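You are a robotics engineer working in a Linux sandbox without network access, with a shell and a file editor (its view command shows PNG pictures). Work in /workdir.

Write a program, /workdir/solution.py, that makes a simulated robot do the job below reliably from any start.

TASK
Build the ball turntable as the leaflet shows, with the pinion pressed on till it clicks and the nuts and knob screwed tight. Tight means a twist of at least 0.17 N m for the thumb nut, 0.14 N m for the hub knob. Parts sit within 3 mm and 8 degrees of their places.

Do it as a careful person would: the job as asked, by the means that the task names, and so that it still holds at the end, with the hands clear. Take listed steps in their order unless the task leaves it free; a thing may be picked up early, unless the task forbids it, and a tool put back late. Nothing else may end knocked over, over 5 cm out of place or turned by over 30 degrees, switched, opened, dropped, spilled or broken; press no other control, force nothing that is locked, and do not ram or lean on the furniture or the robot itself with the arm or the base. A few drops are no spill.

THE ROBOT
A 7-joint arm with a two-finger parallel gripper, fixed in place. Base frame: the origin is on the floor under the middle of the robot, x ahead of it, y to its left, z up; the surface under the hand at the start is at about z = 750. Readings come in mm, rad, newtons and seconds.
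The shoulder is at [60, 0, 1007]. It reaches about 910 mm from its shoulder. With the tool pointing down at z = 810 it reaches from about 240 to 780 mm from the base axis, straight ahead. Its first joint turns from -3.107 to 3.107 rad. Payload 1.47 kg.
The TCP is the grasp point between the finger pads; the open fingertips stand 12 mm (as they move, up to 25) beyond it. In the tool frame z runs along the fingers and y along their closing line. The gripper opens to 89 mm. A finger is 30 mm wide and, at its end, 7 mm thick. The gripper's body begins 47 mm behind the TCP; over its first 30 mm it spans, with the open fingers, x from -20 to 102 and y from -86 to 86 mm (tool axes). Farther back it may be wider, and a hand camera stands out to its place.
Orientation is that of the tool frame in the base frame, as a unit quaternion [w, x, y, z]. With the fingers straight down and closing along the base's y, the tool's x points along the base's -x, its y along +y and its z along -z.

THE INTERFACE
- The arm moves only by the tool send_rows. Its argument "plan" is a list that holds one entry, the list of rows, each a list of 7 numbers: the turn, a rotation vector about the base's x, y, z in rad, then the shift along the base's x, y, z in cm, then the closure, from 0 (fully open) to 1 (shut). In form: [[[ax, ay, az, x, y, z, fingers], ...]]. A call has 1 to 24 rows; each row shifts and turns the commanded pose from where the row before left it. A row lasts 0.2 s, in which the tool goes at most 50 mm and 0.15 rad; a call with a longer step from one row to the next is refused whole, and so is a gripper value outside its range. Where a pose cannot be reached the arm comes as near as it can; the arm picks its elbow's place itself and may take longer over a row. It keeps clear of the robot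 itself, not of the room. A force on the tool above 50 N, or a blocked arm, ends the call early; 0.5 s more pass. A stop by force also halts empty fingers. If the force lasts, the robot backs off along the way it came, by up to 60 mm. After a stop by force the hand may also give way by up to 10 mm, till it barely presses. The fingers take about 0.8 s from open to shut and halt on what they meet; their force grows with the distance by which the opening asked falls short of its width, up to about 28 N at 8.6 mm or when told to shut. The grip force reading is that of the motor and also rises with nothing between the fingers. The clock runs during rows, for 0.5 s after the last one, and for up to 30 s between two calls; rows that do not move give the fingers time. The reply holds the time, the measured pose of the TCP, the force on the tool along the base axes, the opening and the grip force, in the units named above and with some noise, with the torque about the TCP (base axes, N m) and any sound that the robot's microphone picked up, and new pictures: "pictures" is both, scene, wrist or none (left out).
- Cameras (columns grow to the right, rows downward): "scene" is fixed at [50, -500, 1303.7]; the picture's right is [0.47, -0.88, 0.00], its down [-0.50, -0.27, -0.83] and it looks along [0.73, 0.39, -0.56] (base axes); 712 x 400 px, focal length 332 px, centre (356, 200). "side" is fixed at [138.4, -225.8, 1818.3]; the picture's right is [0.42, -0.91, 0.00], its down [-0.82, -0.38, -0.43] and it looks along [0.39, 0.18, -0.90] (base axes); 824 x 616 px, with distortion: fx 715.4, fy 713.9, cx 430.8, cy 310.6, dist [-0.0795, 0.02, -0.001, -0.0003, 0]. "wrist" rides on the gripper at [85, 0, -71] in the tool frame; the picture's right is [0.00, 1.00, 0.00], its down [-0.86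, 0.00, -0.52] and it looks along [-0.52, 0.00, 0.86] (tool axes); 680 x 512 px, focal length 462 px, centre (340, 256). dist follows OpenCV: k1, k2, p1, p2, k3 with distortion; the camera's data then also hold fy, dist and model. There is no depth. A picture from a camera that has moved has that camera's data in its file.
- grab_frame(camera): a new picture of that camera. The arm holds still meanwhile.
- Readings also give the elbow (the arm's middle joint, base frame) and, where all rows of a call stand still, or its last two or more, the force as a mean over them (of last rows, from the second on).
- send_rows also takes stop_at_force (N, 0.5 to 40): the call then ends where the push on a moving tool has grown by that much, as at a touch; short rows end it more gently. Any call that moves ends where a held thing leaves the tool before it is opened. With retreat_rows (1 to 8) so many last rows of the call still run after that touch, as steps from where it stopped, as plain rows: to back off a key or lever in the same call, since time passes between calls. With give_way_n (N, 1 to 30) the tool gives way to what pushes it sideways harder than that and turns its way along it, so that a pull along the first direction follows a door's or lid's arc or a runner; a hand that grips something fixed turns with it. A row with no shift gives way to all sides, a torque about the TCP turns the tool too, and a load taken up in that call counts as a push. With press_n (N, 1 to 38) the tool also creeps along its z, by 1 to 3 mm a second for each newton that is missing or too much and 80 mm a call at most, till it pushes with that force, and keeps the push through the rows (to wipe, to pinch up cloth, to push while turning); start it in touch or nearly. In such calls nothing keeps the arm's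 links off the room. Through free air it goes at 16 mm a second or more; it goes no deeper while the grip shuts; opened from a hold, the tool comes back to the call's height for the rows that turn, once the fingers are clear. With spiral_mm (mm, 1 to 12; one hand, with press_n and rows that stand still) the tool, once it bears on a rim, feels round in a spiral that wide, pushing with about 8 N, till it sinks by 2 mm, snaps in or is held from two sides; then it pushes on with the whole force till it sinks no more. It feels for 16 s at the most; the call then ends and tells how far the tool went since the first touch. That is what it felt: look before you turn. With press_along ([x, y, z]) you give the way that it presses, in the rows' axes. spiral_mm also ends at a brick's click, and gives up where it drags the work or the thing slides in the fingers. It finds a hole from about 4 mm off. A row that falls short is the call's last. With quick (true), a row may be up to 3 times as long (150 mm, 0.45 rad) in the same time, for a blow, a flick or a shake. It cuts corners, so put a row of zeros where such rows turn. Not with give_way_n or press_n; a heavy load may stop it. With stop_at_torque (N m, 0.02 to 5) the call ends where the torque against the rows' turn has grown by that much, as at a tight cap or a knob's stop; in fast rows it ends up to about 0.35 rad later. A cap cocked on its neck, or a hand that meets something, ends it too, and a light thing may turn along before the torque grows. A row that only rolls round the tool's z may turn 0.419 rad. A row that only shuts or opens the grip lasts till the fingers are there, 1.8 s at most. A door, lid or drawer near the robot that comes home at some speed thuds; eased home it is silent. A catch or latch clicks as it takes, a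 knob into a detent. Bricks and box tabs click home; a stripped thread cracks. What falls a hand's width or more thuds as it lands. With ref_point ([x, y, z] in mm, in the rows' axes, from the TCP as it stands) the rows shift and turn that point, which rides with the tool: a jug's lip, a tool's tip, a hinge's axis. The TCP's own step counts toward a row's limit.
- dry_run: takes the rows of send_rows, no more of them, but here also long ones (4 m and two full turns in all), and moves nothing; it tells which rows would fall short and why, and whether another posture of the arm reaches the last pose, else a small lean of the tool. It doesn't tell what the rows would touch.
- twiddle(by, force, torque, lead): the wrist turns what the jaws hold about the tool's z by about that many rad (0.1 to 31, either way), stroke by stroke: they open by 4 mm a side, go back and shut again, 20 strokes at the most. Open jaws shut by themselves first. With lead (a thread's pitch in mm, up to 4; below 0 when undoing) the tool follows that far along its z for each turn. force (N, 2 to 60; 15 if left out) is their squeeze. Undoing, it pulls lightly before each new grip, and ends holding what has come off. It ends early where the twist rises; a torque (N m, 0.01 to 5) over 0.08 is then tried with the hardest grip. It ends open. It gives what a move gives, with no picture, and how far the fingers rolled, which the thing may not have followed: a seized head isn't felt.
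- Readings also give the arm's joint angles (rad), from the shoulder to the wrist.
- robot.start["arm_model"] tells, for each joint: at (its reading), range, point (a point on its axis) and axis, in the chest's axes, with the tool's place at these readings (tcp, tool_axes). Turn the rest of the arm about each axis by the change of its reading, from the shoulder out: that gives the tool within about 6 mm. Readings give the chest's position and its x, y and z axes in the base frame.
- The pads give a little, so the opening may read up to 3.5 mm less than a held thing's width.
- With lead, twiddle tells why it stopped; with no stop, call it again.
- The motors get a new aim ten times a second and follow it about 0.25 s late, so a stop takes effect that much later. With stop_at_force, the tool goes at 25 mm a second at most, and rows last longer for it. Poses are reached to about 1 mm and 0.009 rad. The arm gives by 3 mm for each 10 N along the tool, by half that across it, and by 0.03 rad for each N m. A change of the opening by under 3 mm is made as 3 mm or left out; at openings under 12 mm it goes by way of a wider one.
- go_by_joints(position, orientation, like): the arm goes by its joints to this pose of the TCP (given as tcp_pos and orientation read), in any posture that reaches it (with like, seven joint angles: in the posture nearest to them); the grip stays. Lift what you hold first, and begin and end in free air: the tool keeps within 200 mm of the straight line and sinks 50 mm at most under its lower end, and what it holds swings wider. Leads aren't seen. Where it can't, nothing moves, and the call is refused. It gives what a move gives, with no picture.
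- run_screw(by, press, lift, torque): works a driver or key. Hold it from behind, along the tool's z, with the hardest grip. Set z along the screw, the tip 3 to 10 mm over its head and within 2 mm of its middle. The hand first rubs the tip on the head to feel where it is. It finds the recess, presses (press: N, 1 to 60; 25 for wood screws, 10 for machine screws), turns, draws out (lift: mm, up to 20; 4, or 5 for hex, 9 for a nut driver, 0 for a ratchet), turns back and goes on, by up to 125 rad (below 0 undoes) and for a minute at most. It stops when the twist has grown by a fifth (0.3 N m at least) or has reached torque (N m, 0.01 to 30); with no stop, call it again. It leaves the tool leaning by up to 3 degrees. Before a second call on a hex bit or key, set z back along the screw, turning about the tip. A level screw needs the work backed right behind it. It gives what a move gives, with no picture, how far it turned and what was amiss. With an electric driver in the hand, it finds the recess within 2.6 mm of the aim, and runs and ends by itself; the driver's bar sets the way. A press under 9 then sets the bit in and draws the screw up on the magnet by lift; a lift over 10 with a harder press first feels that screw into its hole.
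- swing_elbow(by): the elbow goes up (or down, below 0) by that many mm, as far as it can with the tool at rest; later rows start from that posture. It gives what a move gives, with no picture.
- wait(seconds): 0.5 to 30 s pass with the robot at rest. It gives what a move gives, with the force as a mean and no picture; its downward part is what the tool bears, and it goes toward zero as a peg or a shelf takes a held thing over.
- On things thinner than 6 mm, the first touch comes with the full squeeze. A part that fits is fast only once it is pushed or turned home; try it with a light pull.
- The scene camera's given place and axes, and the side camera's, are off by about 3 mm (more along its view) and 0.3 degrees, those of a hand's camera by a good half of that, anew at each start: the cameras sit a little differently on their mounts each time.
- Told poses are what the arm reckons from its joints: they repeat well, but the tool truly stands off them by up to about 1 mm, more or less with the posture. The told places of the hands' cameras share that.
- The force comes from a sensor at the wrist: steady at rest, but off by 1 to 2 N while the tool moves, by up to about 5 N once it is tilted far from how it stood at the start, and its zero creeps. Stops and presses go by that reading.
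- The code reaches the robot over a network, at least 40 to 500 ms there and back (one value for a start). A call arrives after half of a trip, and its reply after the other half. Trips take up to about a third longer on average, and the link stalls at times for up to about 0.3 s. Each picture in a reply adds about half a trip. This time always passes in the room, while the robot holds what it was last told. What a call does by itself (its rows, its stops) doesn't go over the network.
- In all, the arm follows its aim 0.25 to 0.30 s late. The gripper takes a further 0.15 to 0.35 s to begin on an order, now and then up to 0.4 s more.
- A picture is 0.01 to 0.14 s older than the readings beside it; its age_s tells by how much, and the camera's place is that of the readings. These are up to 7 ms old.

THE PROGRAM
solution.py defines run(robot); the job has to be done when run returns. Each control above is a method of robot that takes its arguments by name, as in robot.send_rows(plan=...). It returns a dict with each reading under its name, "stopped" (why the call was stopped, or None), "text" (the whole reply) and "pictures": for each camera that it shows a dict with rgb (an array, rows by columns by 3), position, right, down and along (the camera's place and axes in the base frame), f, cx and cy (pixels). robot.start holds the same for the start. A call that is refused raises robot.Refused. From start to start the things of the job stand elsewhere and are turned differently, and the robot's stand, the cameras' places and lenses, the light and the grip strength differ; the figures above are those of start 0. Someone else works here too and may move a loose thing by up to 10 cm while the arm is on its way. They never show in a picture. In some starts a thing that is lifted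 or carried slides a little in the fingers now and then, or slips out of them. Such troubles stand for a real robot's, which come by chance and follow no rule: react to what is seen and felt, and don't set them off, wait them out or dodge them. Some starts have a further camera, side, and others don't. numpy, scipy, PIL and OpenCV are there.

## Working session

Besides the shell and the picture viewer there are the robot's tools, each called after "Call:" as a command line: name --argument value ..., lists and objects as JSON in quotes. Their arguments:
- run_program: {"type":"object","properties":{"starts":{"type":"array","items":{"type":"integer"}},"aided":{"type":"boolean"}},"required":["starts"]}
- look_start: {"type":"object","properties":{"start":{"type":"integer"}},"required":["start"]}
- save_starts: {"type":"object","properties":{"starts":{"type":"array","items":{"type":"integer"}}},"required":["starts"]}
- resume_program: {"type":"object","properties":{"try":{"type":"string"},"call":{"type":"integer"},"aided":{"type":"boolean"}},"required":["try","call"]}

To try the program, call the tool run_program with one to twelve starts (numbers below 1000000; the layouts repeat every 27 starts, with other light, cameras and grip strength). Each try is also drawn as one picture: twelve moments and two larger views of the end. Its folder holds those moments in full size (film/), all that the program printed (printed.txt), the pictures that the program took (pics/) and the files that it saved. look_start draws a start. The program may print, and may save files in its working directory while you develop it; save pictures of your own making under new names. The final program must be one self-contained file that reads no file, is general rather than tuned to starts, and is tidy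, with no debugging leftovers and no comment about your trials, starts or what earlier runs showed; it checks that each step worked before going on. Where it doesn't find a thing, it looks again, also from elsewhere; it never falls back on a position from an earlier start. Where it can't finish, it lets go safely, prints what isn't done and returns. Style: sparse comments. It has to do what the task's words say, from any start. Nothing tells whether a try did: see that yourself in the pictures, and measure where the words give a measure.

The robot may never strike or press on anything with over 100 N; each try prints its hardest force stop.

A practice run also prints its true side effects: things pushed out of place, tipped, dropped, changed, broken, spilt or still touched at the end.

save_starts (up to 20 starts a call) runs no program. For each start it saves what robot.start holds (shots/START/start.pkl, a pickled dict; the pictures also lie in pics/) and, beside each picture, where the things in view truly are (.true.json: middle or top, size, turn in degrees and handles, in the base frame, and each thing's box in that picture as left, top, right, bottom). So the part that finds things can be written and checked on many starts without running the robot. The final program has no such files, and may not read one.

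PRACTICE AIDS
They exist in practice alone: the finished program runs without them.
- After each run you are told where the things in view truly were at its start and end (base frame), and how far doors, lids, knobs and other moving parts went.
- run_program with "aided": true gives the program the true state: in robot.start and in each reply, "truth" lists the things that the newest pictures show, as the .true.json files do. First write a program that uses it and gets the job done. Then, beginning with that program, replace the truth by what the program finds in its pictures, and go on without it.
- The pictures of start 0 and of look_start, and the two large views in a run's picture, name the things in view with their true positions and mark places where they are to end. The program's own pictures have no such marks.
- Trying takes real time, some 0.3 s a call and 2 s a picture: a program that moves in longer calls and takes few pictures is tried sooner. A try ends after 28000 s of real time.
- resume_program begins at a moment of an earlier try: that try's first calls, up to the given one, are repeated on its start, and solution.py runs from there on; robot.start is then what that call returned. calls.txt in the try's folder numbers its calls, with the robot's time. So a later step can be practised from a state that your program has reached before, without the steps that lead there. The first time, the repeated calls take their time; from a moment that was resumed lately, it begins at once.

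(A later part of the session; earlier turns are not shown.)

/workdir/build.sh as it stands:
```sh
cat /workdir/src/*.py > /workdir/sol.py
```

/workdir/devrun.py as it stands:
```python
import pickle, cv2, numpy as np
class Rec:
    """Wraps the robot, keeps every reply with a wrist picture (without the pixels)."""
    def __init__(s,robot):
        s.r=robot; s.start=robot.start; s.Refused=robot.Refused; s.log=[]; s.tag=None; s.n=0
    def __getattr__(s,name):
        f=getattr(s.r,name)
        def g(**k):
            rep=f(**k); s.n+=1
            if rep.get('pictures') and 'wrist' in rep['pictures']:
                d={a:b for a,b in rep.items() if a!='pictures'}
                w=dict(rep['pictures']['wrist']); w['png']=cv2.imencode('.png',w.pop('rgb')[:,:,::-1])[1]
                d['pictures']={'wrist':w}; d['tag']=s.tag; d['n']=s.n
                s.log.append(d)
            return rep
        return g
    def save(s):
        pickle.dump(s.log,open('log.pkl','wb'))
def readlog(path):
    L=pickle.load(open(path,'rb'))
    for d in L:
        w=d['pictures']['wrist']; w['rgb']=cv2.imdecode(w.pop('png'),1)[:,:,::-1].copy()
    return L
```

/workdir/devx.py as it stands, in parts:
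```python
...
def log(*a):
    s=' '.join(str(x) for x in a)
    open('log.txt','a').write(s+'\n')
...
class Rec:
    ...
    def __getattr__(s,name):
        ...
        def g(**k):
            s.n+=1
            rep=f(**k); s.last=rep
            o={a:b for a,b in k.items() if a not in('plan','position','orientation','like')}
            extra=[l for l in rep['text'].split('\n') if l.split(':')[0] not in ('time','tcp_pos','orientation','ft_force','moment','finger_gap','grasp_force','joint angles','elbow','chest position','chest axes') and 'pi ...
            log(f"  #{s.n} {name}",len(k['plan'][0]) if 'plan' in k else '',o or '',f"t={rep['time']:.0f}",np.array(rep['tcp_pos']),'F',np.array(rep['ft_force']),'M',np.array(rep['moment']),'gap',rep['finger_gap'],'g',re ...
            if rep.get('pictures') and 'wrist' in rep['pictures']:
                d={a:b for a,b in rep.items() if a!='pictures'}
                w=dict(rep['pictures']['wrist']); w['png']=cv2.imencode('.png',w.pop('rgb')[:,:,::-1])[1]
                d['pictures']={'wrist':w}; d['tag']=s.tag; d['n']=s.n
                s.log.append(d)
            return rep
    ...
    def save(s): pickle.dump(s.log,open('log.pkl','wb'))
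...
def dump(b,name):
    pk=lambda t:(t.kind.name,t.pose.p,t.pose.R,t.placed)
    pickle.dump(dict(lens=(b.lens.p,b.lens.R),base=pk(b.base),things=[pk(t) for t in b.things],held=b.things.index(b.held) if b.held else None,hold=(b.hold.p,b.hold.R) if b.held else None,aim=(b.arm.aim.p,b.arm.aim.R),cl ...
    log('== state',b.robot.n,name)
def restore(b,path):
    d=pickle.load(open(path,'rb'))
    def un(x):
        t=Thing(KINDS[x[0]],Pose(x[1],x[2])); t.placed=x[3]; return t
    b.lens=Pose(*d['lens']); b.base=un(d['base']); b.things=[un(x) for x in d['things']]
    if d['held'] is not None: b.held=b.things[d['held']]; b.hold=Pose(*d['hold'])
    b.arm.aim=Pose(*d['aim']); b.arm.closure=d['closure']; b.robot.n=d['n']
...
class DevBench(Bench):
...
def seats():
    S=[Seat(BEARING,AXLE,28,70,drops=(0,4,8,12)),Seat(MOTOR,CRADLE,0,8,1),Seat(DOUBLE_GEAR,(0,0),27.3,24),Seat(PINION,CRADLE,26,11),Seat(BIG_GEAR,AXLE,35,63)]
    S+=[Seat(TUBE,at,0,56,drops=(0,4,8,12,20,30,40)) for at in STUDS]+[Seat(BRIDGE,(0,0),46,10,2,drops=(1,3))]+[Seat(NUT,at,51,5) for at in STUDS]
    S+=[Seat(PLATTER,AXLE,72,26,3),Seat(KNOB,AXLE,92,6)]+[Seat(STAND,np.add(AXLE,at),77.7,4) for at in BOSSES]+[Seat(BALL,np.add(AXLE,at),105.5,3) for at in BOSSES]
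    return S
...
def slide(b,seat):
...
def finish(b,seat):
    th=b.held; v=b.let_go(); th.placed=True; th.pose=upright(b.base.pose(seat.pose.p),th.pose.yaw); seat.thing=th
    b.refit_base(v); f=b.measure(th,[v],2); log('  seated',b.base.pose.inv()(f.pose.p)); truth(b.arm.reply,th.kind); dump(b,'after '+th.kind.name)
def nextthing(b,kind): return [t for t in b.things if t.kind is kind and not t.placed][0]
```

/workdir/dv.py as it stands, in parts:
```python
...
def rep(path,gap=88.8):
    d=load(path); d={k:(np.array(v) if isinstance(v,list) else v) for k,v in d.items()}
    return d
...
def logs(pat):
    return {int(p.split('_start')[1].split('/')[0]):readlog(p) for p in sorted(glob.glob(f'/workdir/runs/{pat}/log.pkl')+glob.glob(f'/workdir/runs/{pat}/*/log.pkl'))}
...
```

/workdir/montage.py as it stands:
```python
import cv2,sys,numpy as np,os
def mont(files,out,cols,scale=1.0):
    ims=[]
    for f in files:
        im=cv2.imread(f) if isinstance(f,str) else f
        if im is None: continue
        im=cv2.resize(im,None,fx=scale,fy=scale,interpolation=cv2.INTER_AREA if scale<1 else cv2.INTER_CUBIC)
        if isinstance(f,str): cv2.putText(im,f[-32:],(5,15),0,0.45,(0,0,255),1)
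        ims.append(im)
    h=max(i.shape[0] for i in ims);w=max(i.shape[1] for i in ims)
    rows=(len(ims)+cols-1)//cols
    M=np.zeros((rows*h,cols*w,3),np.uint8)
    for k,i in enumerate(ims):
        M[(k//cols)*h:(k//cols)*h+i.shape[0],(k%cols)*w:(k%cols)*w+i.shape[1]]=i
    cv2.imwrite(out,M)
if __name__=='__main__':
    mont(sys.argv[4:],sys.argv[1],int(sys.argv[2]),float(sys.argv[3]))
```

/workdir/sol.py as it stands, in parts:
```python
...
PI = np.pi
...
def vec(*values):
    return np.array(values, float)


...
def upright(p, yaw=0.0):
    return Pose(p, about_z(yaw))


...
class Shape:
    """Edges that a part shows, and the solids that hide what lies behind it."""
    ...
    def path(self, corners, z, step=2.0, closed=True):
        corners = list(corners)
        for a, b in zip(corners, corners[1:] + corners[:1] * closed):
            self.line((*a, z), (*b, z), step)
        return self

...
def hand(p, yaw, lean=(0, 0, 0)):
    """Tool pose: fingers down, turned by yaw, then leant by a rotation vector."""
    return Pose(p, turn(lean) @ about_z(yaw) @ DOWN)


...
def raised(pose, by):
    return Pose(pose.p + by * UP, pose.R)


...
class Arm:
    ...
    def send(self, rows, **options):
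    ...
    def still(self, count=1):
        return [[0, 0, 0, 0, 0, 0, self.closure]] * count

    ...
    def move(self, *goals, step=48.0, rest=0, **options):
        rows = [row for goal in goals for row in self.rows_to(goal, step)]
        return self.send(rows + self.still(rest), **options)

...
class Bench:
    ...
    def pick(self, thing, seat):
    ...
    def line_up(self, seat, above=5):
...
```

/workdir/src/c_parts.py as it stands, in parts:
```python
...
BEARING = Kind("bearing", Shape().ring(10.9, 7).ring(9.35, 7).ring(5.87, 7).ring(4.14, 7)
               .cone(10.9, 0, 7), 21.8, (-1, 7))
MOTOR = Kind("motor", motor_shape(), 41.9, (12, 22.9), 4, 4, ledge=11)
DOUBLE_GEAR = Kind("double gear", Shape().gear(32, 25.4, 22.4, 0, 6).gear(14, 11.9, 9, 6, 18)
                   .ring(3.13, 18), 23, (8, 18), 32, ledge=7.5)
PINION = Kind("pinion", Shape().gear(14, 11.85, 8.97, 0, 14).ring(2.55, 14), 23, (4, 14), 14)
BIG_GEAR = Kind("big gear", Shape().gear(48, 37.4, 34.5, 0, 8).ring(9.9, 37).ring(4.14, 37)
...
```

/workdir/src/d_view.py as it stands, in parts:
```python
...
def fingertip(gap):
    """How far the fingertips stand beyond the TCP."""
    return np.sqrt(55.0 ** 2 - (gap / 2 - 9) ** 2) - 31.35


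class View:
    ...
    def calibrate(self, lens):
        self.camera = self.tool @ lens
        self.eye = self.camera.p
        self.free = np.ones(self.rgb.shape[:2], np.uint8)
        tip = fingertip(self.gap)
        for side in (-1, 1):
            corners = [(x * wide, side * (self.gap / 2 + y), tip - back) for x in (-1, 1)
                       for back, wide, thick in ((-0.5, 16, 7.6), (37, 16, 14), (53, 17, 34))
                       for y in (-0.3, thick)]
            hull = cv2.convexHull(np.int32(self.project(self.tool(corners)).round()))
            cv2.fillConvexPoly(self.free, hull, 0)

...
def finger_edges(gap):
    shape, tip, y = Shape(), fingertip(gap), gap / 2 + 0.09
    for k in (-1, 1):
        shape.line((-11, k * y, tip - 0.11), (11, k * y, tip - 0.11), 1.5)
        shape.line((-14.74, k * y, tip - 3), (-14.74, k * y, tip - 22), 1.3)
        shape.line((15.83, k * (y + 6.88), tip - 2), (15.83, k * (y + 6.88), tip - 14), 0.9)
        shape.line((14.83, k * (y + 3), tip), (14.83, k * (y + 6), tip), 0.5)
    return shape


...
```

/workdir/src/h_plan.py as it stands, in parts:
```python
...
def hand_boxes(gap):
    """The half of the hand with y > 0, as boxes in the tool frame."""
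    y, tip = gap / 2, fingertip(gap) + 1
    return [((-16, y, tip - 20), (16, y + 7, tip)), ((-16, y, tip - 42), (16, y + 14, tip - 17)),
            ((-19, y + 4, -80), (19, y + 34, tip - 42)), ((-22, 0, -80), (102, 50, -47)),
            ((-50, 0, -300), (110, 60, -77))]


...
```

```bash
cd /workdir && cat $(ls -d runs/* | tail -1)/log.txt | cut -c1-330
```

```text
  #1 go_by_joints   t=2 [ 527.7  163.9 1074.2] F [ 0.2  0.5 -0.1] M [-0.04  0.02  0.  ] gap 88.8 g 0.2  
  #2 send_rows 3 {'pictures': 'wrist'} t=4 [ 527.8  163.7 1074.3] F [0.4 0.6 0.1] M [-0.08  0.05  0.02] gap 88.8 g 0.0  mean force: [0.29, 0.53, 0.14] | joints allow a turn about the tool's z of: [4.712, -1.396]
  #3 send_rows 6 {'pictures': 'wrist'} t=6 [ 527.6    9.4 1081.5] F [0.3 0.7 0.4] M [-0.11  0.05  0.02] gap 88.8 g 0.0  mean force: [0.01, 0.18, 0.2] | joints allow a turn about the tool's z of: [4.887, -1.222]
  #4 send_rows 6 {'pictures': 'wrist'} t=8 [ 527.1 -141.9 1090.9] F [0.  0.5 0.4] M [-0.09  0.02 -0.01] gap 88.8 g 0.1  mean force: [-0.11, 0.02, 0.27] | joints allow a turn about the tool's z of: [5.585, -0.873]
lens [ 83.94  -0.11 -70.07]
  #5 send_rows 8 {'pictures': 'wrist'} t=11 [580.    6.6 897.6] F [0.2 0.5 0.1] M [-0.07  0.03  0.  ] gap 88.8 g 0.1  mean force: [0.62, 0.43, 0.01] | joints allow a turn about the tool's z of: [5.236, -1.396]
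base [579.28 -13.48 767.07] r[0.05 0.03] yaw 0.1 0.939568345323741 695
  #6 send_rows 11 {'pictures': 'wrist'} t=14 [370.1   0.4 789.9] F [ 0.1  0.3 -0.1] M [-0.04  0.02  0.  ] gap 88.8 g 0.2  mean force: [0.65, 0.29, -0.37] | joints allow a turn about the tool's z of: [4.538, -2.269]
  #7 send_rows 24 {'stop_at_force': 4} t=19 [370.    0.3 762.3] F [-0.3  0.2  0.7] M [-0.03  0.    0.  ] gap 88.8 g 0.0 STOP stopped in row 21: the force on the tool changed by as much as was asked; the commanded pose now lies on the row's line, as far along as the tool got joints allow a turn about the tool's z of: [4.538, -1.5
  #8 wait  {'seconds': 1} t=20 [370.    0.3 762.3] F [-0.3  0.3  0.5] M [-0.04  0.    0.  ] gap 88.8 g 0.2  mean force: [-0.29, 0.28, 0.59]
  #9 send_rows 1  t=21 [369.4  -0.5 799.7] F [-0.1  0.5  0. ] M [-0.07  0.   -0.03] gap 88.8 g 0.0  joints allow a turn about the tool's z of: [4.712, -2.269]
  #10 send_rows 5 {'pictures': 'wrist'} t=24 [370.1  -0.2 789.7] F [0.1 0.5 0.5] M [-0.08  0.03  0.01] gap 25.2 g 0.1  mean force: [0.15, 0.38, 0.35] | joints allow a turn about the tool's z of: [4.712, -2.269]
  #11 send_rows 24 {'stop_at_force': 4} t=27 [370.2  -0.2 774.9] F [-0.3  0.4  1.1] M [-0.02 -0.03  0.01] gap 25.2 g 0.0 STOP stopped in row 12: the force on the tool changed by as much as was asked; the commanded pose now lies on the row's line, as far along as the tool got joints allow a turn about the tool's z of: [4.538, -2.
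  #12 wait  {'seconds': 1} t=29 [370.2  -0.2 774.9] F [-0.4  0.4  0.9] M [-0.02 -0.04  0.  ] gap 25.2 g 0.2  mean force: [-0.3, 0.34, 0.9]
  #13 send_rows 1  t=29 [370.   -0.4 800.4] F [0.  0.  0.2] M [ 0.01  0.   -0.01] gap 25.2 g 0.0  joints allow a turn about the tool's z of: [4.712, -2.269]
== state 13 ready
  #14 send_rows 12 {'pictures': 'wrist'} t=34 [567.7 215.5 889.7] F [0.1 0.2 0.2] M [-0.03  0.03  0.  ] gap 88.8 g 0.0  mean force: [0.43, 0.67, 0.37] | joints allow a turn about the tool's z of: [5.061, -1.571]
    meas bearing [567.45 214.86 763.68] r[ 0.36 -0.02] yaw -90.0 sup 0.99 n 157
  #15 send_rows 6 {'pictures': 'wrist'} t=38 [567.2 215.1 811.1] F [-0.1  0.4  0.3] M [-0.06 -0.02  0.  ] gap 40.0 g 0.0  mean force: [0.24, 0.62, -0.1] | joints allow a turn about the tool's z of: [5.061, -2.269]
    meas bearing [567.63 215.23 764.84] r[ 1.31 -0.35] yaw -90.0 sup 0.84 n 314
  #16 send_rows 3 {'stop_at_force': 6} t=39 [566.9 214.2 790.3] F [-0.3  0.3  0.1] M [-0.04 -0.02 -0.01] gap 40.0 g 0.1  joints allow a turn about the tool's z of: [5.236, -2.269]
  #17 send_rows 2  t=41 [567.  214.3 790.5] F [-0.1  0.4  0.4] M [-0.04 -0.01 -0.01] gap 21.2 g 27.7  mean force: [-0.14, 0.4, 0.35] | joints allow a turn about the tool's z of: [5.236, -2.269]
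  #18 send_rows 3 {'pictures': 'wrist'} t=42 [567.  214.8 815.3] F [0.1 0.2 0. ] M [-0.03  0.02 -0.01] gap 21.2 g 28.4  mean force: [-0.13, 0.26, 0.24] | joints allow a turn about the tool's z of: [5.061, -1.571]
    hold [-0.39  0.03 25.87] r[-0.02  0.01] yaw 15.1 sup 0.96 n 132 world [567.25 214.98 789.43] r[ 1.24 -0.27] yaw -90.0
== state 18 picked
  #19 send_rows 11 {'pictures': 'wrist'} t=45 [579.2 -59.5 895.3] F [0.  0.7 0.1] M [-0.09  0.01  0.  ] gap 21.2 g 27.3  mean force: [0.09, 0.49, -0.14] | joints allow a turn about the tool's z of: [4.887, -1.745]
    hold [-0.59  0.07 26.01] r[ 0.   -0.15] yaw 15.1 sup 0.83 n 132 world [579.01 -59.99 869.29] r[-0.   -0.01] yaw -134.6
    base [579.49 -13.35 767.43] r[0.13 0.05] yaw 0.1 sup 0.94 n 581
  #20 send_rows 3 {'pictures': 'wrist'} t=47 [579.1 -59.4 896.7] F [-0.2  0.5  0.2] M [-0.06 -0.03  0.  ] gap 21.2 g 28.1  mean force: [-0.18, 0.47, 0.15] | joints allow a turn about the tool's z of: [4.887, -1.745]
    hold [-0.74  0.07 26.15] r[ 0.01 -0.33] yaw 15.1 sup 0.84 n 132 world [578.85 -60.02 870.55] r[-0.15  0.08] yaw -134.6
    base [579.25 -13.28 767.67] r[0.18 0.06] yaw 0.1 sup 0.92 n 582
  #21 send_rows 3 {'pictures': 'wrist'} t=48 [579.  -59.4 896.6] F [-0.2  0.5  0.2] M [-0.07 -0.03  0.  ] gap 21.2 g 28.6  mean force: [-0.17, 0.51, 0.2] | joints allow a turn about the tool's z of: [4.887, -1.745]
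    hold [-0.88  0.07 26.29] r[ 0.03 -0.48] yaw 15.1 sup 0.86 n 132 world [578.67 -60.14 870.31] r[-0.27  0.17] yaw -134.6
    base [579.22 -13.27 767.72] r[0.21 0.04] yaw 0.1 sup 0.94 n 582
  #22 send_rows 3 {'pictures': 'wrist'} t=50 [579.4 -59.2 896.5] F [-0.4  0.6  0.4] M [-0.09 -0.06  0.  ] gap 21.2 g 28.3  mean force: [-0.19, 0.56, 0.35] | joints allow a turn about the tool's z of: [4.887, -1.745]
  #23 send_rows 4 {'stop_at_force': 4} t=51 [579.5 -59.4 884.6] F [ 1.1 -0.8  0.3] M [-0.04  0.01 -0.01] gap 21.2 g 27.7  joints allow a turn about the tool's z of: [4.887, -1.745]
  #24 send_rows 12 {'stop_at_force': 7} t=54 [579.4 -59.5 826.4] F [ 1.5 -1.6  0.3] M [-0.12 -0.04 -0.01] gap 21.2 g 28.0  joints allow a turn about the tool's z of: [4.887, -1.745]
  left [-0.17 -0.29  4.56] drop 4
  #25 send_rows 2  t=56 [579.2 -59.4 826.1] F [0.  0.3 0.4] M [-0.04  0.01 -0.01] gap 30.4 g 0.1  mean force: [0.36, -0.14, 0.41] | joints allow a turn about the tool's z of: [4.887, -1.745]
  #26 send_rows 3 {'pictures': 'wrist'} t=57 [579.  -59.9 865.8] F [0.  0.5 0.3] M [-0.08  0.02 -0.02] gap 30.4 g 0.0  mean force: [-0.24, 0.52, 0.78] | joints allow a turn about the tool's z of: [4.887, -1.745]
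    base [579.25 -13.54 767.53] r[0.21 0.02] yaw 0.1 sup 0.91 n 527
    meas bearing [579.25 -60.27 795.51] r[-0.16  0.04] yaw -134.7 sup 0.98 n 123
  seated [ -0.08 -46.63  28.16]
    TRUTH ball bearing [580.0, -60.0, 799.0] [796.0, 803.0] tilt 0 yaw -134.0
== state 26 after bearing
  #27 send_rows 24  t=63 [394.3 332.3 917.7] F [-0.2  0.3  0.2] M [-0.04 -0.02  0.  ] gap 88.8 g 0.0  joints allow a turn about the tool's z of: [0.175, -5.76]
  #28 send_rows 3 {'pictures': 'wrist'} t=64 [394.1 332.3 887.8] F [0.  0.5 0.4] M [-0.07  0.01 -0.02] gap 88.8 g 0.1  mean force: [0.24, 0.65, 0.02] | joints allow a turn about the tool's z of: [0.175, -5.76]
    meas motor [396.21 335.16 750.04] r[-0.35  0.26] yaw 154.3 sup 0.97 n 210
  #29 send_rows 6 {'pictures': 'wrist'} t=67 [396.8 335.3 826. ] F [0.  0.4 0.3] M [-0.05  0.01 -0.01] gap 60.0 g 0.0  mean force: [0.13, 0.51, -0.13] | joints allow a turn about the tool's z of: [0.349, -6.283]
    meas motor [396.54 335.38 749.58] r[ 0.27 -0.07] yaw 154.2 sup 0.90 n 420
  #30 send_rows 5 {'stop_at_force': 6} t=69 [397.  334.4 786.7] F [0.  0.6 0.2] M [-0.08  0.   -0.01] gap 60.0 g 0.0  joints allow a turn about the tool's z of: [0.873, -6.283]
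  #31 send_rows 2  t=72 [397.  334.3 786. ] F [0.  0.7 0.2] M [-0.08  0.01 -0.01] gap 42.0 g 28.0  mean force: [0.01, 0.58, 0.17] | joints allow a turn about the tool's z of: [0.873, -6.283]
  #32 send_rows 3 {'pictures': 'wrist'} t=73 [397.  334.7 811.8] F [-0.1  0.6  0.2] M [-0.08 -0.01  0.  ] gap 28.8 g 1.1 STOP stopped in row 3: the held thing left the tool; the commanded pose is now the measured one mean force: [-0.25, 0.34, 0.45] | joints allow a turn about the tool's z of: [0.349, -6.283] | stopped in row 3: 
    hold [-0.34  0.1  36.43] r[0.24 0.1 ] yaw -92.0 sup 0.14 n 81 world [397.1  335.55 775.38] r[ 0.59 -0.24] yaw 156.2
== state 32 picked
  #33 send_rows 24  t=78 [557.7  59.4 876.5] F [0.4 0.  0.1] M [-0.01  0.06 -0.01] gap 0.0 g 18.6  joints allow a turn about the tool's z of: [4.712, -2.094]
  #34 send_rows 7 {'pictures': 'wrist'} t=80 [579.3  21.6 817. ] F [0.  0.5 0.3] M [-0.07  0.    0.  ] gap 0.0 g 18.7  mean force: [0.38, 0.59, 0.0] | joints allow a turn about the tool's z of: [5.236, -1.571]
    hold [-0.23  0.2  36.43] r[0.29 0.08] yaw -91.4 sup 0.19 n 63 world [579.57  21.58 780.57] r[0.43 0.15] yaw -0.7
    base [579.29 -13.84 767.37] r[0.19 0.04] yaw 0.1 sup 0.84 n 156
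  #35 send_rows 3 {'pictures': 'wrist'} t=82 [579.2  21.7 817.2] F [0.  0.4 0.4] M [-0.05  0.01 -0.01] gap 0.0 g 18.5  mean force: [0.1, 0.38, 0.3] | joints allow a turn about the tool's z of: [5.236, -1.571]
    hold [-0.45  0.12 36.49] r[0.25 0.06] yaw -91.7 sup 0.17 n 63 world [579.56  21.18 780.71] r[-0.05 -0.14] yaw 0.6
    base [579.29 -13.89 767.39] r[0.18 0.05] yaw 0.0 sup 0.84 n 158
  #36 send_rows 3 {'pictures': 'wrist'} t=83 [579.2  21.8 817.1] F [0.1 0.3 0.2] M [-0.03  0.02 -0.01] gap 0.0 g 18.6  mean force: [0.11, 0.38, 0.32] | joints allow a turn about the tool's z of: [5.236, -1.571]
    hold [-0.46  0.17 36.54] r[ 0.27 -0.02] yaw -91.7 sup 0.21 n 63 world [579.6   21.27 780.56] r[-0.13 -0.11] yaw 0.7
    base [579.28 -13.82 767.33] r[0.17 0.05] yaw 0.0 sup 0.85 n 158
  #37 send_rows 3 {'pictures': 'wrist'} t=85 [579.3  21.8 817.1] F [0.  0.3 0.3] M [-0.04  0.02 -0.01] gap 0.0 g 18.8  mean force: [0.08, 0.37, 0.31] | joints allow a turn about the tool's z of: [5.236, -1.571]
  #38 send_rows 4 {'stop_at_force': 4} t=86 [578.9  21.4 804.6] F [-0.5  0.6  0.6] M [-0.09 -0.06 -0.01] gap 0.0 g 18.8  joints allow a turn about the tool's z of: [5.236, -1.571]
  left [-0.03  0.26  0.62] drop 0
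  #39 send_rows 2  t=88 [579.   21.3 805. ] F [-0.4  0.4  0.2] M [-0.06 -0.05 -0.02] gap 50.8 g 0.0  mean force: [-0.35, 0.43, 0.22] | joints allow a turn about the tool's z of: [5.236, -1.571]
  #40 send_rows 3 {'pictures': 'wrist'} t=90 [578.7  21.4 845.3] F [0.  0.5 0.3] M [-0.07  0.01 -0.01] gap 50.8 g 0.0  mean force: [-0.32, 0.28, 0.72] | joints allow a turn about the tool's z of: [5.236, -1.571]
    base [579.37 -13.86 767.4 ] r[0.13 0.07] yaw 0.0 sup 0.94 n 299
    meas motor [578.42  21.93 766.61] r[ 0.09 -0.15] yaw 0.2 sup 0.18 n 210
  seated [-0.91 35.79 -0.88]
    TRUTH pancake stepper [399.0, 331.0, 768.0] [750.0, 787.0] tilt 0 yaw 61.0
== state 40 after motor
  #41 send_rows 23 {'pictures': 'wrist'} t=95 [556.5 279.9 887.4] F [0.  0.3 0.5] M [-0.05  0.01 -0.02] gap 88.8 g 0.0  mean force: [0.01, 0.41, 0.44] | joints allow a turn about the tool's z of: [2.094, -4.712]
    meas double gear [555.51 278.87 756.  ] r[0.24 0.13] yaw -16.6 sup 1.00 n 204
  #42 send_rows 24 {'pictures': 'wrist'} t=102 [556.2 280.2 811.5] F [-0.2 -0.1  0.5] M [ 0.02 -0.01 -0.01] gap 41.2 g 0.0  mean force: [0.23, 0.55, -0.04] | joints allow a turn about the tool's z of: [4.712, -2.618]
    meas double gear [555.7  278.71 756.47] r[0.37 0.11] yaw -16.5 sup 0.97 n 408
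  #43 send_rows 3 {'stop_at_force': 6} t=104 [556.  280.  787.1] F [0.3 0.4 0.1] M [-0.03  0.06  0.  ] gap 41.2 g 0.1  joints allow a turn about the tool's z of: [4.712, -2.618]
  #44 send_rows 2  t=105 [556.2 280.  788.1] F [0.1 0.5 0. ] M [-0.08  0.03 -0.01] gap 19.6 g 28.4  mean force: [0.13, 0.49, 0.04] | joints allow a turn about the tool's z of: [4.712, -2.618]
  #45 send_rows 3 {'pictures': 'wrist'} t=106 [556.4 280.4 813.3] F [0.  0.2 0.5] M [-0.03  0.01 -0.01] gap 19.6 g 27.6  mean force: [-0.31, 0.22, 0.65] | joints allow a turn about the tool's z of: [4.712, -2.618]
    hold [-1.51 -0.01 31.57] r[-0.05  0.2 ] yaw -74.7 sup 0.85 n 104 world [556.22 278.96 781.72] r[0.33 0.2 ] yaw -16.6
== state 45 picked
  #46 send_rows 12 {'pictures': 'wrist'} t=110 [580.3 -11.6 854.9] F [-0.3  0.6  0.2] M [-0.1  -0.03 -0.01] gap 19.6 g 28.2  mean force: [-0.14, 0.53, 0.02] | joints allow a turn about the tool's z of: [5.061, -1.745]
    hold [-1.42 -0.01 31.52] r[-0.05  0.3 ] yaw -74.7 sup 0.85 n 104 world [579.66 -13.08 823.39] r[0.08 0.37] yaw -29.6
    base [579.48 -13.53 767.49] r[0.12 0.05] yaw 0.1 sup 0.96 n 342
  #47 send_rows 3 {'pictures': 'wrist'} t=111 [580.3 -11.6 854.9] F [-0.4  0.7  0.3] M [-0.11 -0.05 -0.01] gap 19.6 g 27.4  mean force: [-0.39, 0.66, 0.2] | joints allow a turn about the tool's z of: [5.061, -1.745]
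    hold [-1.37 -0.02 31.47] r[-0.06  0.35] yaw -74.6 sup 0.84 n 103 world [579.67 -13.03 823.44] r[0.13 0.35] yaw -29.7
    base [579.39 -13.58 767.42] r[0.12 0.04] yaw 0.1 sup 0.95 n 343
  #48 send_rows 3 {'pictures': 'wrist'} t=113 [580.3 -11.6 855. ] F [-0.5  0.7  0.3] M [-0.1  -0.06 -0.01] gap 19.6 g 28.2  mean force: [-0.38, 0.67, 0.21] | joints allow a turn about the tool's z of: [5.061, -1.745]
    hold [-1.34 -0.02 31.45] r[-0.07  0.36] yaw -74.6 sup 0.86 n 103 world [579.68 -13.   823.56] r[0.14 0.34] yaw -29.7
    base [579.4  -13.57 767.51] r[0.11 0.04] yaw 0.1 sup 0.96 n 344
  #49 send_rows 3 {'pictures': 'wrist'} t=114 [580.3 -11.6 855. ] F [-0.4  0.6  0.1] M [-0.1  -0.06 -0.01] gap 19.6 g 28.1  mean force: [-0.41, 0.65, 0.2] | joints allow a turn about the tool's z of: [5.061, -1.745]
  #50 send_rows 4 {'stop_at_force': 4} t=116 [580.4 -11.6 850.9] F [-0.2  0.   0.7] M [-0.08  0.03 -0.01] gap 19.6 g 28.0 STOP stopped in row 4: the force on the tool changed by as much as was asked; the commanded pose now lies on the row's line, as far along as the tool got joints allow a turn about the tool's z of: [5.061, -1.
  #51 send_rows 6 {'press_n': 8, 'spiral_mm': 3, 'press_along': [0, 0, -1]} t=124 [579.4 -11.8 827. ] F [ 1.2 -0.4  1.2] M [-0.09  0.02 -0.02] gap 19.6 g 27.8 STOP stopped in row 6: it sank and bears again, or is held from two sides; the commanded pose is now the measured one mean force: [-1.52, -1.17, 6.16] | joints allow a tur
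  left [-0.47  0.35  0.75] drop 0
  #52 send_rows 2  t=126 [579.3 -11.8 827. ] F [0.  0.8 0.1] M [-0.12  0.01 -0.01] gap 32.0 g 0.1  mean force: [0.23, 0.49, 0.23] | joints allow a turn about the tool's z of: [5.061, -1.745]
  #53 send_rows 3 {'pictures': 'wrist'} t=127 [578.5 -11.5 867.7] F [-0.1  0.2  0.2] M [-0.02 -0.01 -0.01] gap 32.0 g 0.1  mean force: [-0.3, 0.4, 0.6] | joints allow a turn about the tool's z of: [5.061, -1.745]
    base [579.31 -13.65 767.68] r[0.08 0.06] yaw 0.1 sup 0.95 n 402
    meas double gear [579.09 -13.69 795.06] r[0.05 0.02] yaw -29.7 sup 0.94 n 193
  seated [-0.26  0.   27.38]
    TRUTH double gear [580.0, -13.0, 804.0] [795.0, 813.0] tilt 0 yaw -30.0
== state 53 after double gear
```

```bash
cd /workdir && ls runs/008_start0 runs/008_start0/pics | head -80; grep -A3 "#32\|#51" runs/008_start0/log.txt | cut -c300-900 | head; python -c "
from dv import *
L=logs('008_start0')[0]
D={d['n']:d for d in L}
mont([D[n]['pictures']['wrist']['rgb'][:,:,::-1] for n in (15,18,22,29,32,45,49,53,26)],'pics/m1.png',3,0.8)
print(D[32]['text'])"
```

```text
runs/008_start0:
calls.txt
film
film.png
log.pkl
log.txt
ov_014_001_m.jpg
ov_015_002_m.jpg
ov_018_003_h.jpg
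ov_019_004_h.jpg
ov_020_005_h.jpg
ov_021_006_h.jpg
ov_026_007_m.jpg
ov_028_008_m.jpg
ov_029_009_m.jpg
ov_032_010_h.jpg
ov_034_011_h.jpg
ov_035_012_h.jpg
ov_036_013_h.jpg
ov_040_014_m.jpg
ov_041_015_m.jpg
ov_042_016_m.jpg
ov_045_017_h.jpg
ov_046_018_h.jpg
ov_047_019_h.jpg
ov_048_020_h.jpg
ov_053_021_m.jpg
pics
printed.txt
solution.py
state_013.pkl
state_018.pkl
state_026.pkl
state_032.pkl
state_040.pkl
state_045.pkl
state_053.pkl

runs/008_start0/pics:
000_scene.json
000_scene.png
000_side.json
000_side.png
000_wrist.json
000_wrist.png
002_wrist.json
002_wrist.png
003_wrist.json
003_wrist.png
005_wrist.json
005_wrist.png
006_wrist.json
006_wrist.png
007_wrist.json
007_wrist.png
013_wrist.json
013_wrist.png
018_wrist.json
018_wrist.png
020_wrist.json
020_wrist.png
024_wrist.json
024_wrist.png
025_wrist.json
025_wrist.png
027_wrist.json
027_wrist.png
028_wrist.json
028_wrist.png
029_wrist.json
029_wrist.png
034_wrist.json
034_wrist.png
038_wrist.json
038_wrist.png
039_wrist.json
039_wrist.png
043_wrist.json
043_wrist.png
046_wrist.json
9, -6.283] | stopped in row 3: the held thing left the tool; the commanded pose is now the measured one




.17, 6.16] | joints allow a turn about the tool's z of: [5.061, -1.745] | the tool went since the first touch: [-0.8, -0.3, -0.1] | stopped in row 6: it sank and bears again, or is held from two sides; the commanded pose is now the measured one



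time: 72.8
tcp_pos: [397.0, 334.7, 811.8]
orientation: [0.004, -0.531, 0.847, 0.005]
ft_force: [-0.1, 0.6, 0.2]
mean force: [-0.25, 0.34, 0.45]
moment: [-0.08, -0.01, 0.0]
finger_gap: 28.8
grasp_force: 1.1
joint angles: [0.965, 0.253, -0.188, 2.222, 0.087, 0.661, 2.737]
elbow: [138.0, 96.1, 1278.1]
joints allow a turn about the tool's z of: [0.349, -6.283]
chest position: [0.0, 0.0, 1007.0]
chest axes: [[1.0, 0.0, 0.0], [0.0, 1.0, 0.0], [0.0, 0.0, 1.0]]
stopped in row 3: the held thing left the tool; the commanded pose is now the measured one
```

View /workdir/pics/m1.png

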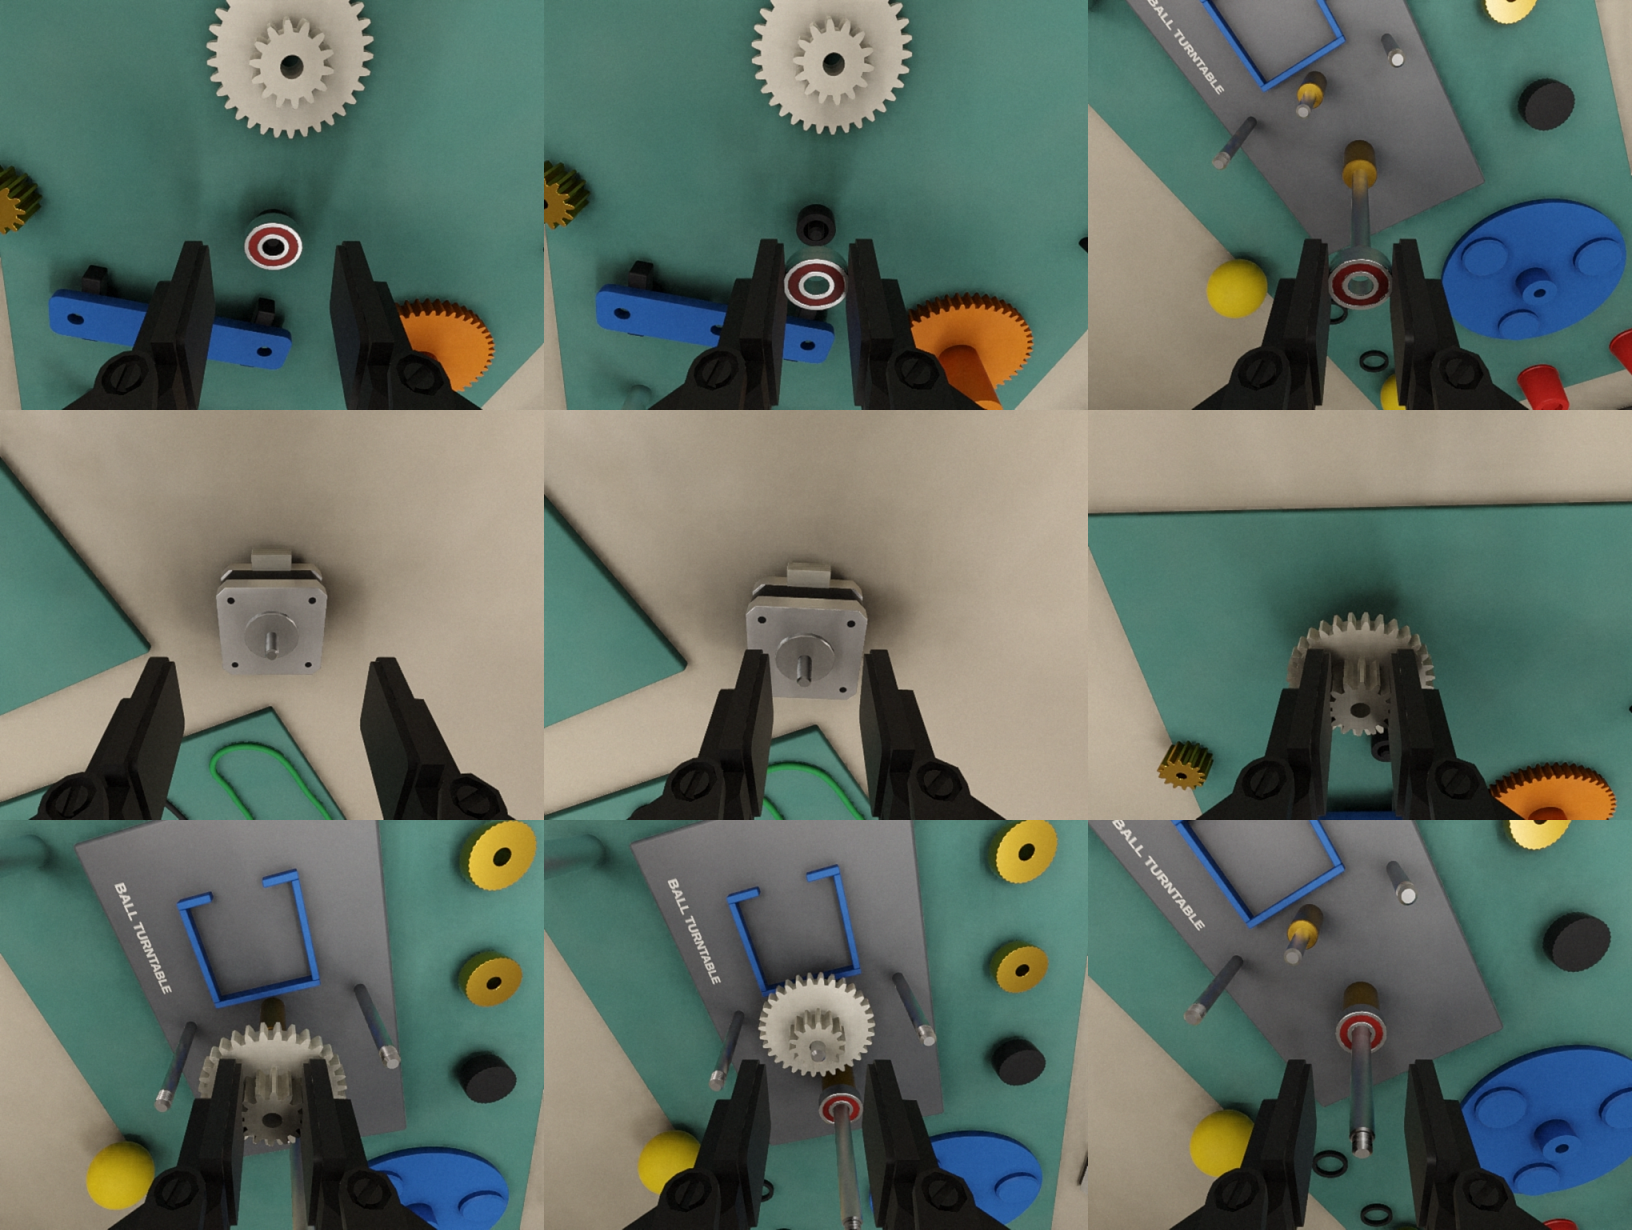

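```bash
cd /workdir && tail -3 runs/008_start0/calls.txt | cut -c1-200 && python - <<'E'
s=open('src/d_view.py').read()
s=s.replace("- 9) ** 2) - 31.35","- 9) ** 2) - 29.5")
s=s.replace("        tip = fingertip(self.gap)\n","        tip = fingertip(self.gap) - 1.85\n")
s=s.replace("Shape(), fingertip(gap), gap / 2 + 0.09","Shape(), fingertip(gap) - 1.85, gap / 2 + 0.09")
open('src/d_view.py','w').write(s)
s=open('src/h_plan.py').read()
s=s.replace("fingertip(gap) + 1\n","fingertip(gap)\n")
open('src/h_plan.py','w').write(s)
s=open('src/c_parts.py').read()
s=s.replace("23, (8, 18), 32, ledge=7.5)","20, (7.5, 18), 32, ledge=7.2)").replace("23, (4, 14), 14)","20, (3, 14), 14)").replace("21.8, (-1, 7)","21.8, (-2, 7)").replace("41.9, (12, 22.9), 4, 4, ledge=11)","41.9, (9.5, 22.9), 4, 4, ledge=9)")
open('src/c_parts.py','w').write(s)
s=open('devx.py').read()
s=s.replace("'chest axes')","'chest axes',\"joints allow a turn about the tool's z of\")").replace("'STOP '+str(rep['stopped'])","'STOP '+str(rep['stopped']).replace('the commanded pose','cp')[:150]").replace("and 'picture' not in l","and 'picture' not in l and not l.startswith('stopped in')")
open('devx.py','w').write(s)
E
sh build.sh; cat > solution.py <<'E'
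import sys; sys.path.insert(0,'/workdir')
from devx import *
def run(robot):
    robot=Rec(robot)
    try:
        b=DevBench(robot); restore(b,'/workdir/runs/008_start0/state_053.pkl'); a=b.arm; S=seats()
        p0=vec(580,-14,900); a.move(hand(p0,-PI/2),rest=2)
        def t(d,**k):
            a.move(hand(p0+d,-PI/2),**k); print(np.array(d),(a.pose.p-p0-d).round(1),np.array(a.reply['joint angles']))
        for y in (.5,1,1.5,2,2.5,2,1.5,1,.5,0): t((0,y,0))
        for x in (.5,1,1.5,2,1.5,1,.5,0): t((x,0,0))
        for z in (-3,-6,-9,-12): t((0,0,z))
        t((0,0,-12),rest=10)
        m=[t for t in b.things if t.kind is MOTOR][0]; m.placed=False; m.pose=upright((400,334,750),np.radians(151))
        for seat in S[1:2]:
            b.pick(nextthing(b,seat.kind),seat); dump(b,'picked'); slide(b,seat); finish(b,seat)
        seat=S[3]; b.pick(nextthing(b,seat.kind),seat); dump(b,'picked')
        tool,drop=b.line_up(seat)
        a.move(raised(tool,-4),step=1,stop_at_force=5)
        a.send(a.still(10),press_n=10,press_along=[0,0,-1],pictures='wrist')
        a.send(a.still(10),press_n=20,press_along=[0,0,-1],pictures='wrist')
        a.send(a.still(10),press_n=32,press_along=[0,0,-1],pictures='wrist')
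        finish(b,seat)
    except Exception: log(traceback.format_exc())
    robot.save()
E
```

```text
51 124.2 s send_rows
52 125.5 s send_rows
53 126.7 s send_rows
```

Call:
resume_program --try "runs/008_start0" --call 53 --aided true

```text
start 0: the program ran to its end; ended at 176 s after 32 calls; force stops 0; side effects: tt motor is still touched; picture: runs/009_start0/film.png
truly, at the start (base frame, mm): pancake stepper middle [395.0, 332.0, 768.0], turned 64.0 degrees; double gear middle [556.0, 279.0, 765.0], turned -17.0 degrees; ball bearing middle [568.0, 215.0, 767.0], turned -90.0 degrees; big gear middle [658.0, 158.0, 774.0], turned -90.0 degrees; spacer tube middle [685.0, 280.0, 779.0], turned -90.0 degrees; spacer tube middle [501.0, 77.0, 779.0], turned 43.0 degrees; bridge plate middle [538.0, 155.0, 767.0], turned 0.0 degrees; round platter middle [640.0, -212.0, 766.0], turned -90.0 degrees; ball stand middle [695.0, -332.0, 771.0], turned -90.0 degrees; practice ball middle [459.0, -102.0, 776.0], turned -44.0 degrees; ball stand middle [611.0, -339.0, 771.0], turned 176.0 degrees; practice ball middle [409.0, -408.0, 770.0], turned 13.0 degrees; ball stand middle [550.0, -346.0, 771.0], turned -36.0 degrees; practice ball middle [502.0, -275.0, 776.0], turned -154.0 degrees; thumb nut middle [682.0, 30.0, 762.0], turned -90.0 degrees; thumb nut middle [682.0, -25.0, 762.0], turned -90.0 degrees
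truly, at the end (base frame, mm): pancake stepper middle [584.0, 35.0, 804.0], turned -90.0 degrees; double gear middle [580.0, -13.0, 804.0], turned -32.0 degrees; ball bearing middle [580.0, -60.0, 799.0], turned -134.0 degrees; big gear middle [658.0, 158.0, 774.0], turned -90.0 degrees; spacer tube middle [685.0, 280.0, 779.0], turned -90.0 degrees; spacer tube middle [501.0, 77.0, 779.0], turned 43.0 degrees; bridge plate middle [538.0, 155.0, 767.0], turned 0.0 degrees; round platter middle [640.0, -212.0, 766.0], turned -90.0 degrees; ball stand middle [695.0, -332.0, 771.0], turned -90.0 degrees; practice ball middle [459.0, -102.0, 776.0], turned -44.0 degrees; ball stand middle [611.0, -339.0, 771.0], turned 176.0 degrees; practice ball middle [409.0, -408.0, 770.0], turned 13.0 degrees; ball stand middle [550.0, -346.0, 771.0], turned -36.0 degrees; practice ball middle [502.0, -275.0, 776.0], turned -154.0 degrees; thumb nut middle [682.0, 30.0, 762.0], turned -90.0 degrees; thumb nut middle [682.0, -25.0, 762.0], turned -90.0 degrees
[0.  0.5 0. ] [-0.3 -1.  -0.1] [ 0.12  0.24 -0.15  1.95  0.05  0.96 -1.63]
[0 1 0] [-0.1 -0.1 -0.2] [ 0.12  0.24 -0.15  1.95  0.05  0.96 -1.63]
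[0.  1.5 0. ] [-0.4  0.2  0. ] [ 0.12  0.24 -0.15  1.95  0.05  0.96 -1.63]
[0 2 0] [-0.5 -0.4 -0.1] [ 0.12  0.24 -0.15  1.95  0.05  0.96 -1.63]
[0.  2.5 0. ] [-0.5 -0.9 -0.1] [ 0.12  0.24 -0.15  1.95  0.05  0.96 -1.63]
[0 2 0] [-0.5 -0.4 -0.1] [ 0.12  0.24 -0.15  1.95  0.05  0.96 -1.63]
[0.  1.5 0. ] [-0.5  0.1 -0.1] [ 0.12  0.24 -0.15  1.95  0.05  0.96 -1.63]
[0 1 0] [ 0.2 -0.1  0.1] [ 0.12  0.24 -0.15  1.95  0.05  0.96 -1.63]
[0.  0.5 0. ] [0.2 0.6 0.1] [ 0.12  0.24 -0.15  1.95  0.05  0.96 -1.63]
[0 0 0] [-0.5 -0.8  0.1] [ 0.12  0.24 -0.15  1.95  0.05  0.96 -1.63]
[0.5 0.  0. ] [-0.3 -0.1 -0.3] [ 0.12  0.24 -0.15  1.95  0.05  0.96 -1.63]
[1 0 0] [-0.7 -0.2 -0.1] [ 0.12  0.24 -0.15  1.95  0.05  0.96 -1.63]
[1.5 0.  0. ] [-1.2 -0.2 -0.1] [ 0.12  0.24 -0.15  1.95  0.05  0.96 -1.63]
[2 0 0] [-0.1 -0.6  0. ] [ 0.12  0.24 -0.15  1.94  0.05  0.96 -1.63]
[1.5 0.  0. ] [ 0.4 -0.5  0.2] [ 0.12  0.24 -0.15  1.94  0.05  0.96 -1.63]
[1 0 0] [-0.4  0.1  0.1] [ 0.12  0.24 -0.15  1.95  0.05  0.96 -1.63]
[0.5 0.  0. ] [0.1 0.1 0. ] [ 0.12  0.24 -0.15  1.95  0.05  0.96 -1.63]
[0 0 0] [-0.2 -0.6  0.2] [ 0.12  0.24 -0.15  1.95  0.05  0.96 -1.63]
[ 0  0 -3] [-0.4 -0.6 -0.3] [ 0.12  0.24 -0.15  1.95  0.05  0.95 -1.63]
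[ 0  0 -6] [-0.3 -0.5 -0.2] [ 0.12  0.24 -0.15  1.96  0.05  0.94 -1.63]
[ 0  0 -9] [-0.3 -0.5 -0.3] [ 0.12  0.25 -0.15  1.96  0.05  0.94 -1.63]
[  0   0 -12] [-0.2 -0.7  0.1] [ 0.11  0.25 -0.15  1.96  0.05  0.93 -1.63]
[  0   0 -12] [-0.1 -0.7  0.2] [ 0.11  0.25 -0.15  1.96  0.05  0.93 -1.63]
```

```bash
cd /workdir && cat $(ls -d runs/* | tail -1)/log.txt | tail -n +25 | cut -c1-330
```

```text
  #78 send_rows 24  t=157 [416.  286.9 888.1] F [-0.2  0.6  0.3] M [-0.08 -0.01 -0.01] gap 88.8 g 0.1  
  #79 send_rows 6 {'pictures': 'wrist'} t=159 [394.9 326.5 887.2] F [0.  0.2 0.4] M [-0.03  0.   -0.01] gap 88.8 g 0.1  mean force: [0.02, 0.32, 0.46]
    meas motor [399.86 334.01 750.19] r[-0.2  0.3] yaw 151.0 sup 1.00 n 210
  #80 send_rows 6 {'pictures': 'wrist'} t=162 [396.6 328.1 828. ] F [0.  0.3 0.2] M [-0.03  0.01  0.  ] gap 59.6 g 0.1  mean force: [0.1, 0.64, -0.08]
    meas motor [400.19 334.08 749.94] r[0.34 0.07] yaw 151.1 sup 0.90 n 418
  #81 send_rows 6 {'stop_at_force': 6} t=164 [396.8 327.7 786. ] F [-0.1  0.4  0.8] M [-0.05 -0.01 -0.01] gap 59.6 g 0.0  
  #82 send_rows 2  t=166 [397.1 327.8 785.9] F [-0.3  0.4  0.4] M [-0.06  0.    0.  ] gap 42.0 g 27.3  mean force: [-0.17, 0.41, 0.45]
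  #83 send_rows 3 {'pictures': 'wrist'} t=168 [397.4 327.4 810.9] F [-0.3  0.1 -1.6] M [-0.01 -0.04  0.  ] gap 42.0 g 27.3  mean force: [-0.55, 0.05, -1.4]
    hold [-6.69  0.03 35.74] r[-0.15  0.47] yaw -90.0 sup 0.87 n 174 world [400.68 333.5  775.21] r[0.03 0.25] yaw 151.1
== state 83 picked
  #84 send_rows 24  t=173 [551.1  74.8 876.3] F [-0.5  0.7 -1.3] M [-0.09 -0.07 -0.02] gap 42.0 g 28.1  
  #85 send_rows 8 {'pictures': 'wrist'} t=176 [583.2  34.8 824.8] F [ 1.   6.9 10.9] M [-0.13 -0.03 -0.01] gap 42.0 g 27.5  mean force: [-0.06, 6.71, 12.34]
Traceback (most recent call last):
  File "solution.py", line 16, in run
    b.pick(nextthing(b,seat.kind),seat); dump(b,'picked'); slide(b,seat); finish(b,seat)
                                                           ~~~~~^^^^^^^^
  File "/workdir/devx.py", line 81, in slide
    a=b.arm; tool,drop=b.line_up(seat); th=b.held
                       ~~~~~~~~~^^^^^^
  File "/workdir/sol.py", line 814, in line_up
    view = self.go(raised(pose, seat.entry + above) @ self.hold.inv())
  File "/workdir/sol.py", line 710, in go
    raise Trouble("the arm didn't get there")
sol.Trouble: the arm didn't get there
```

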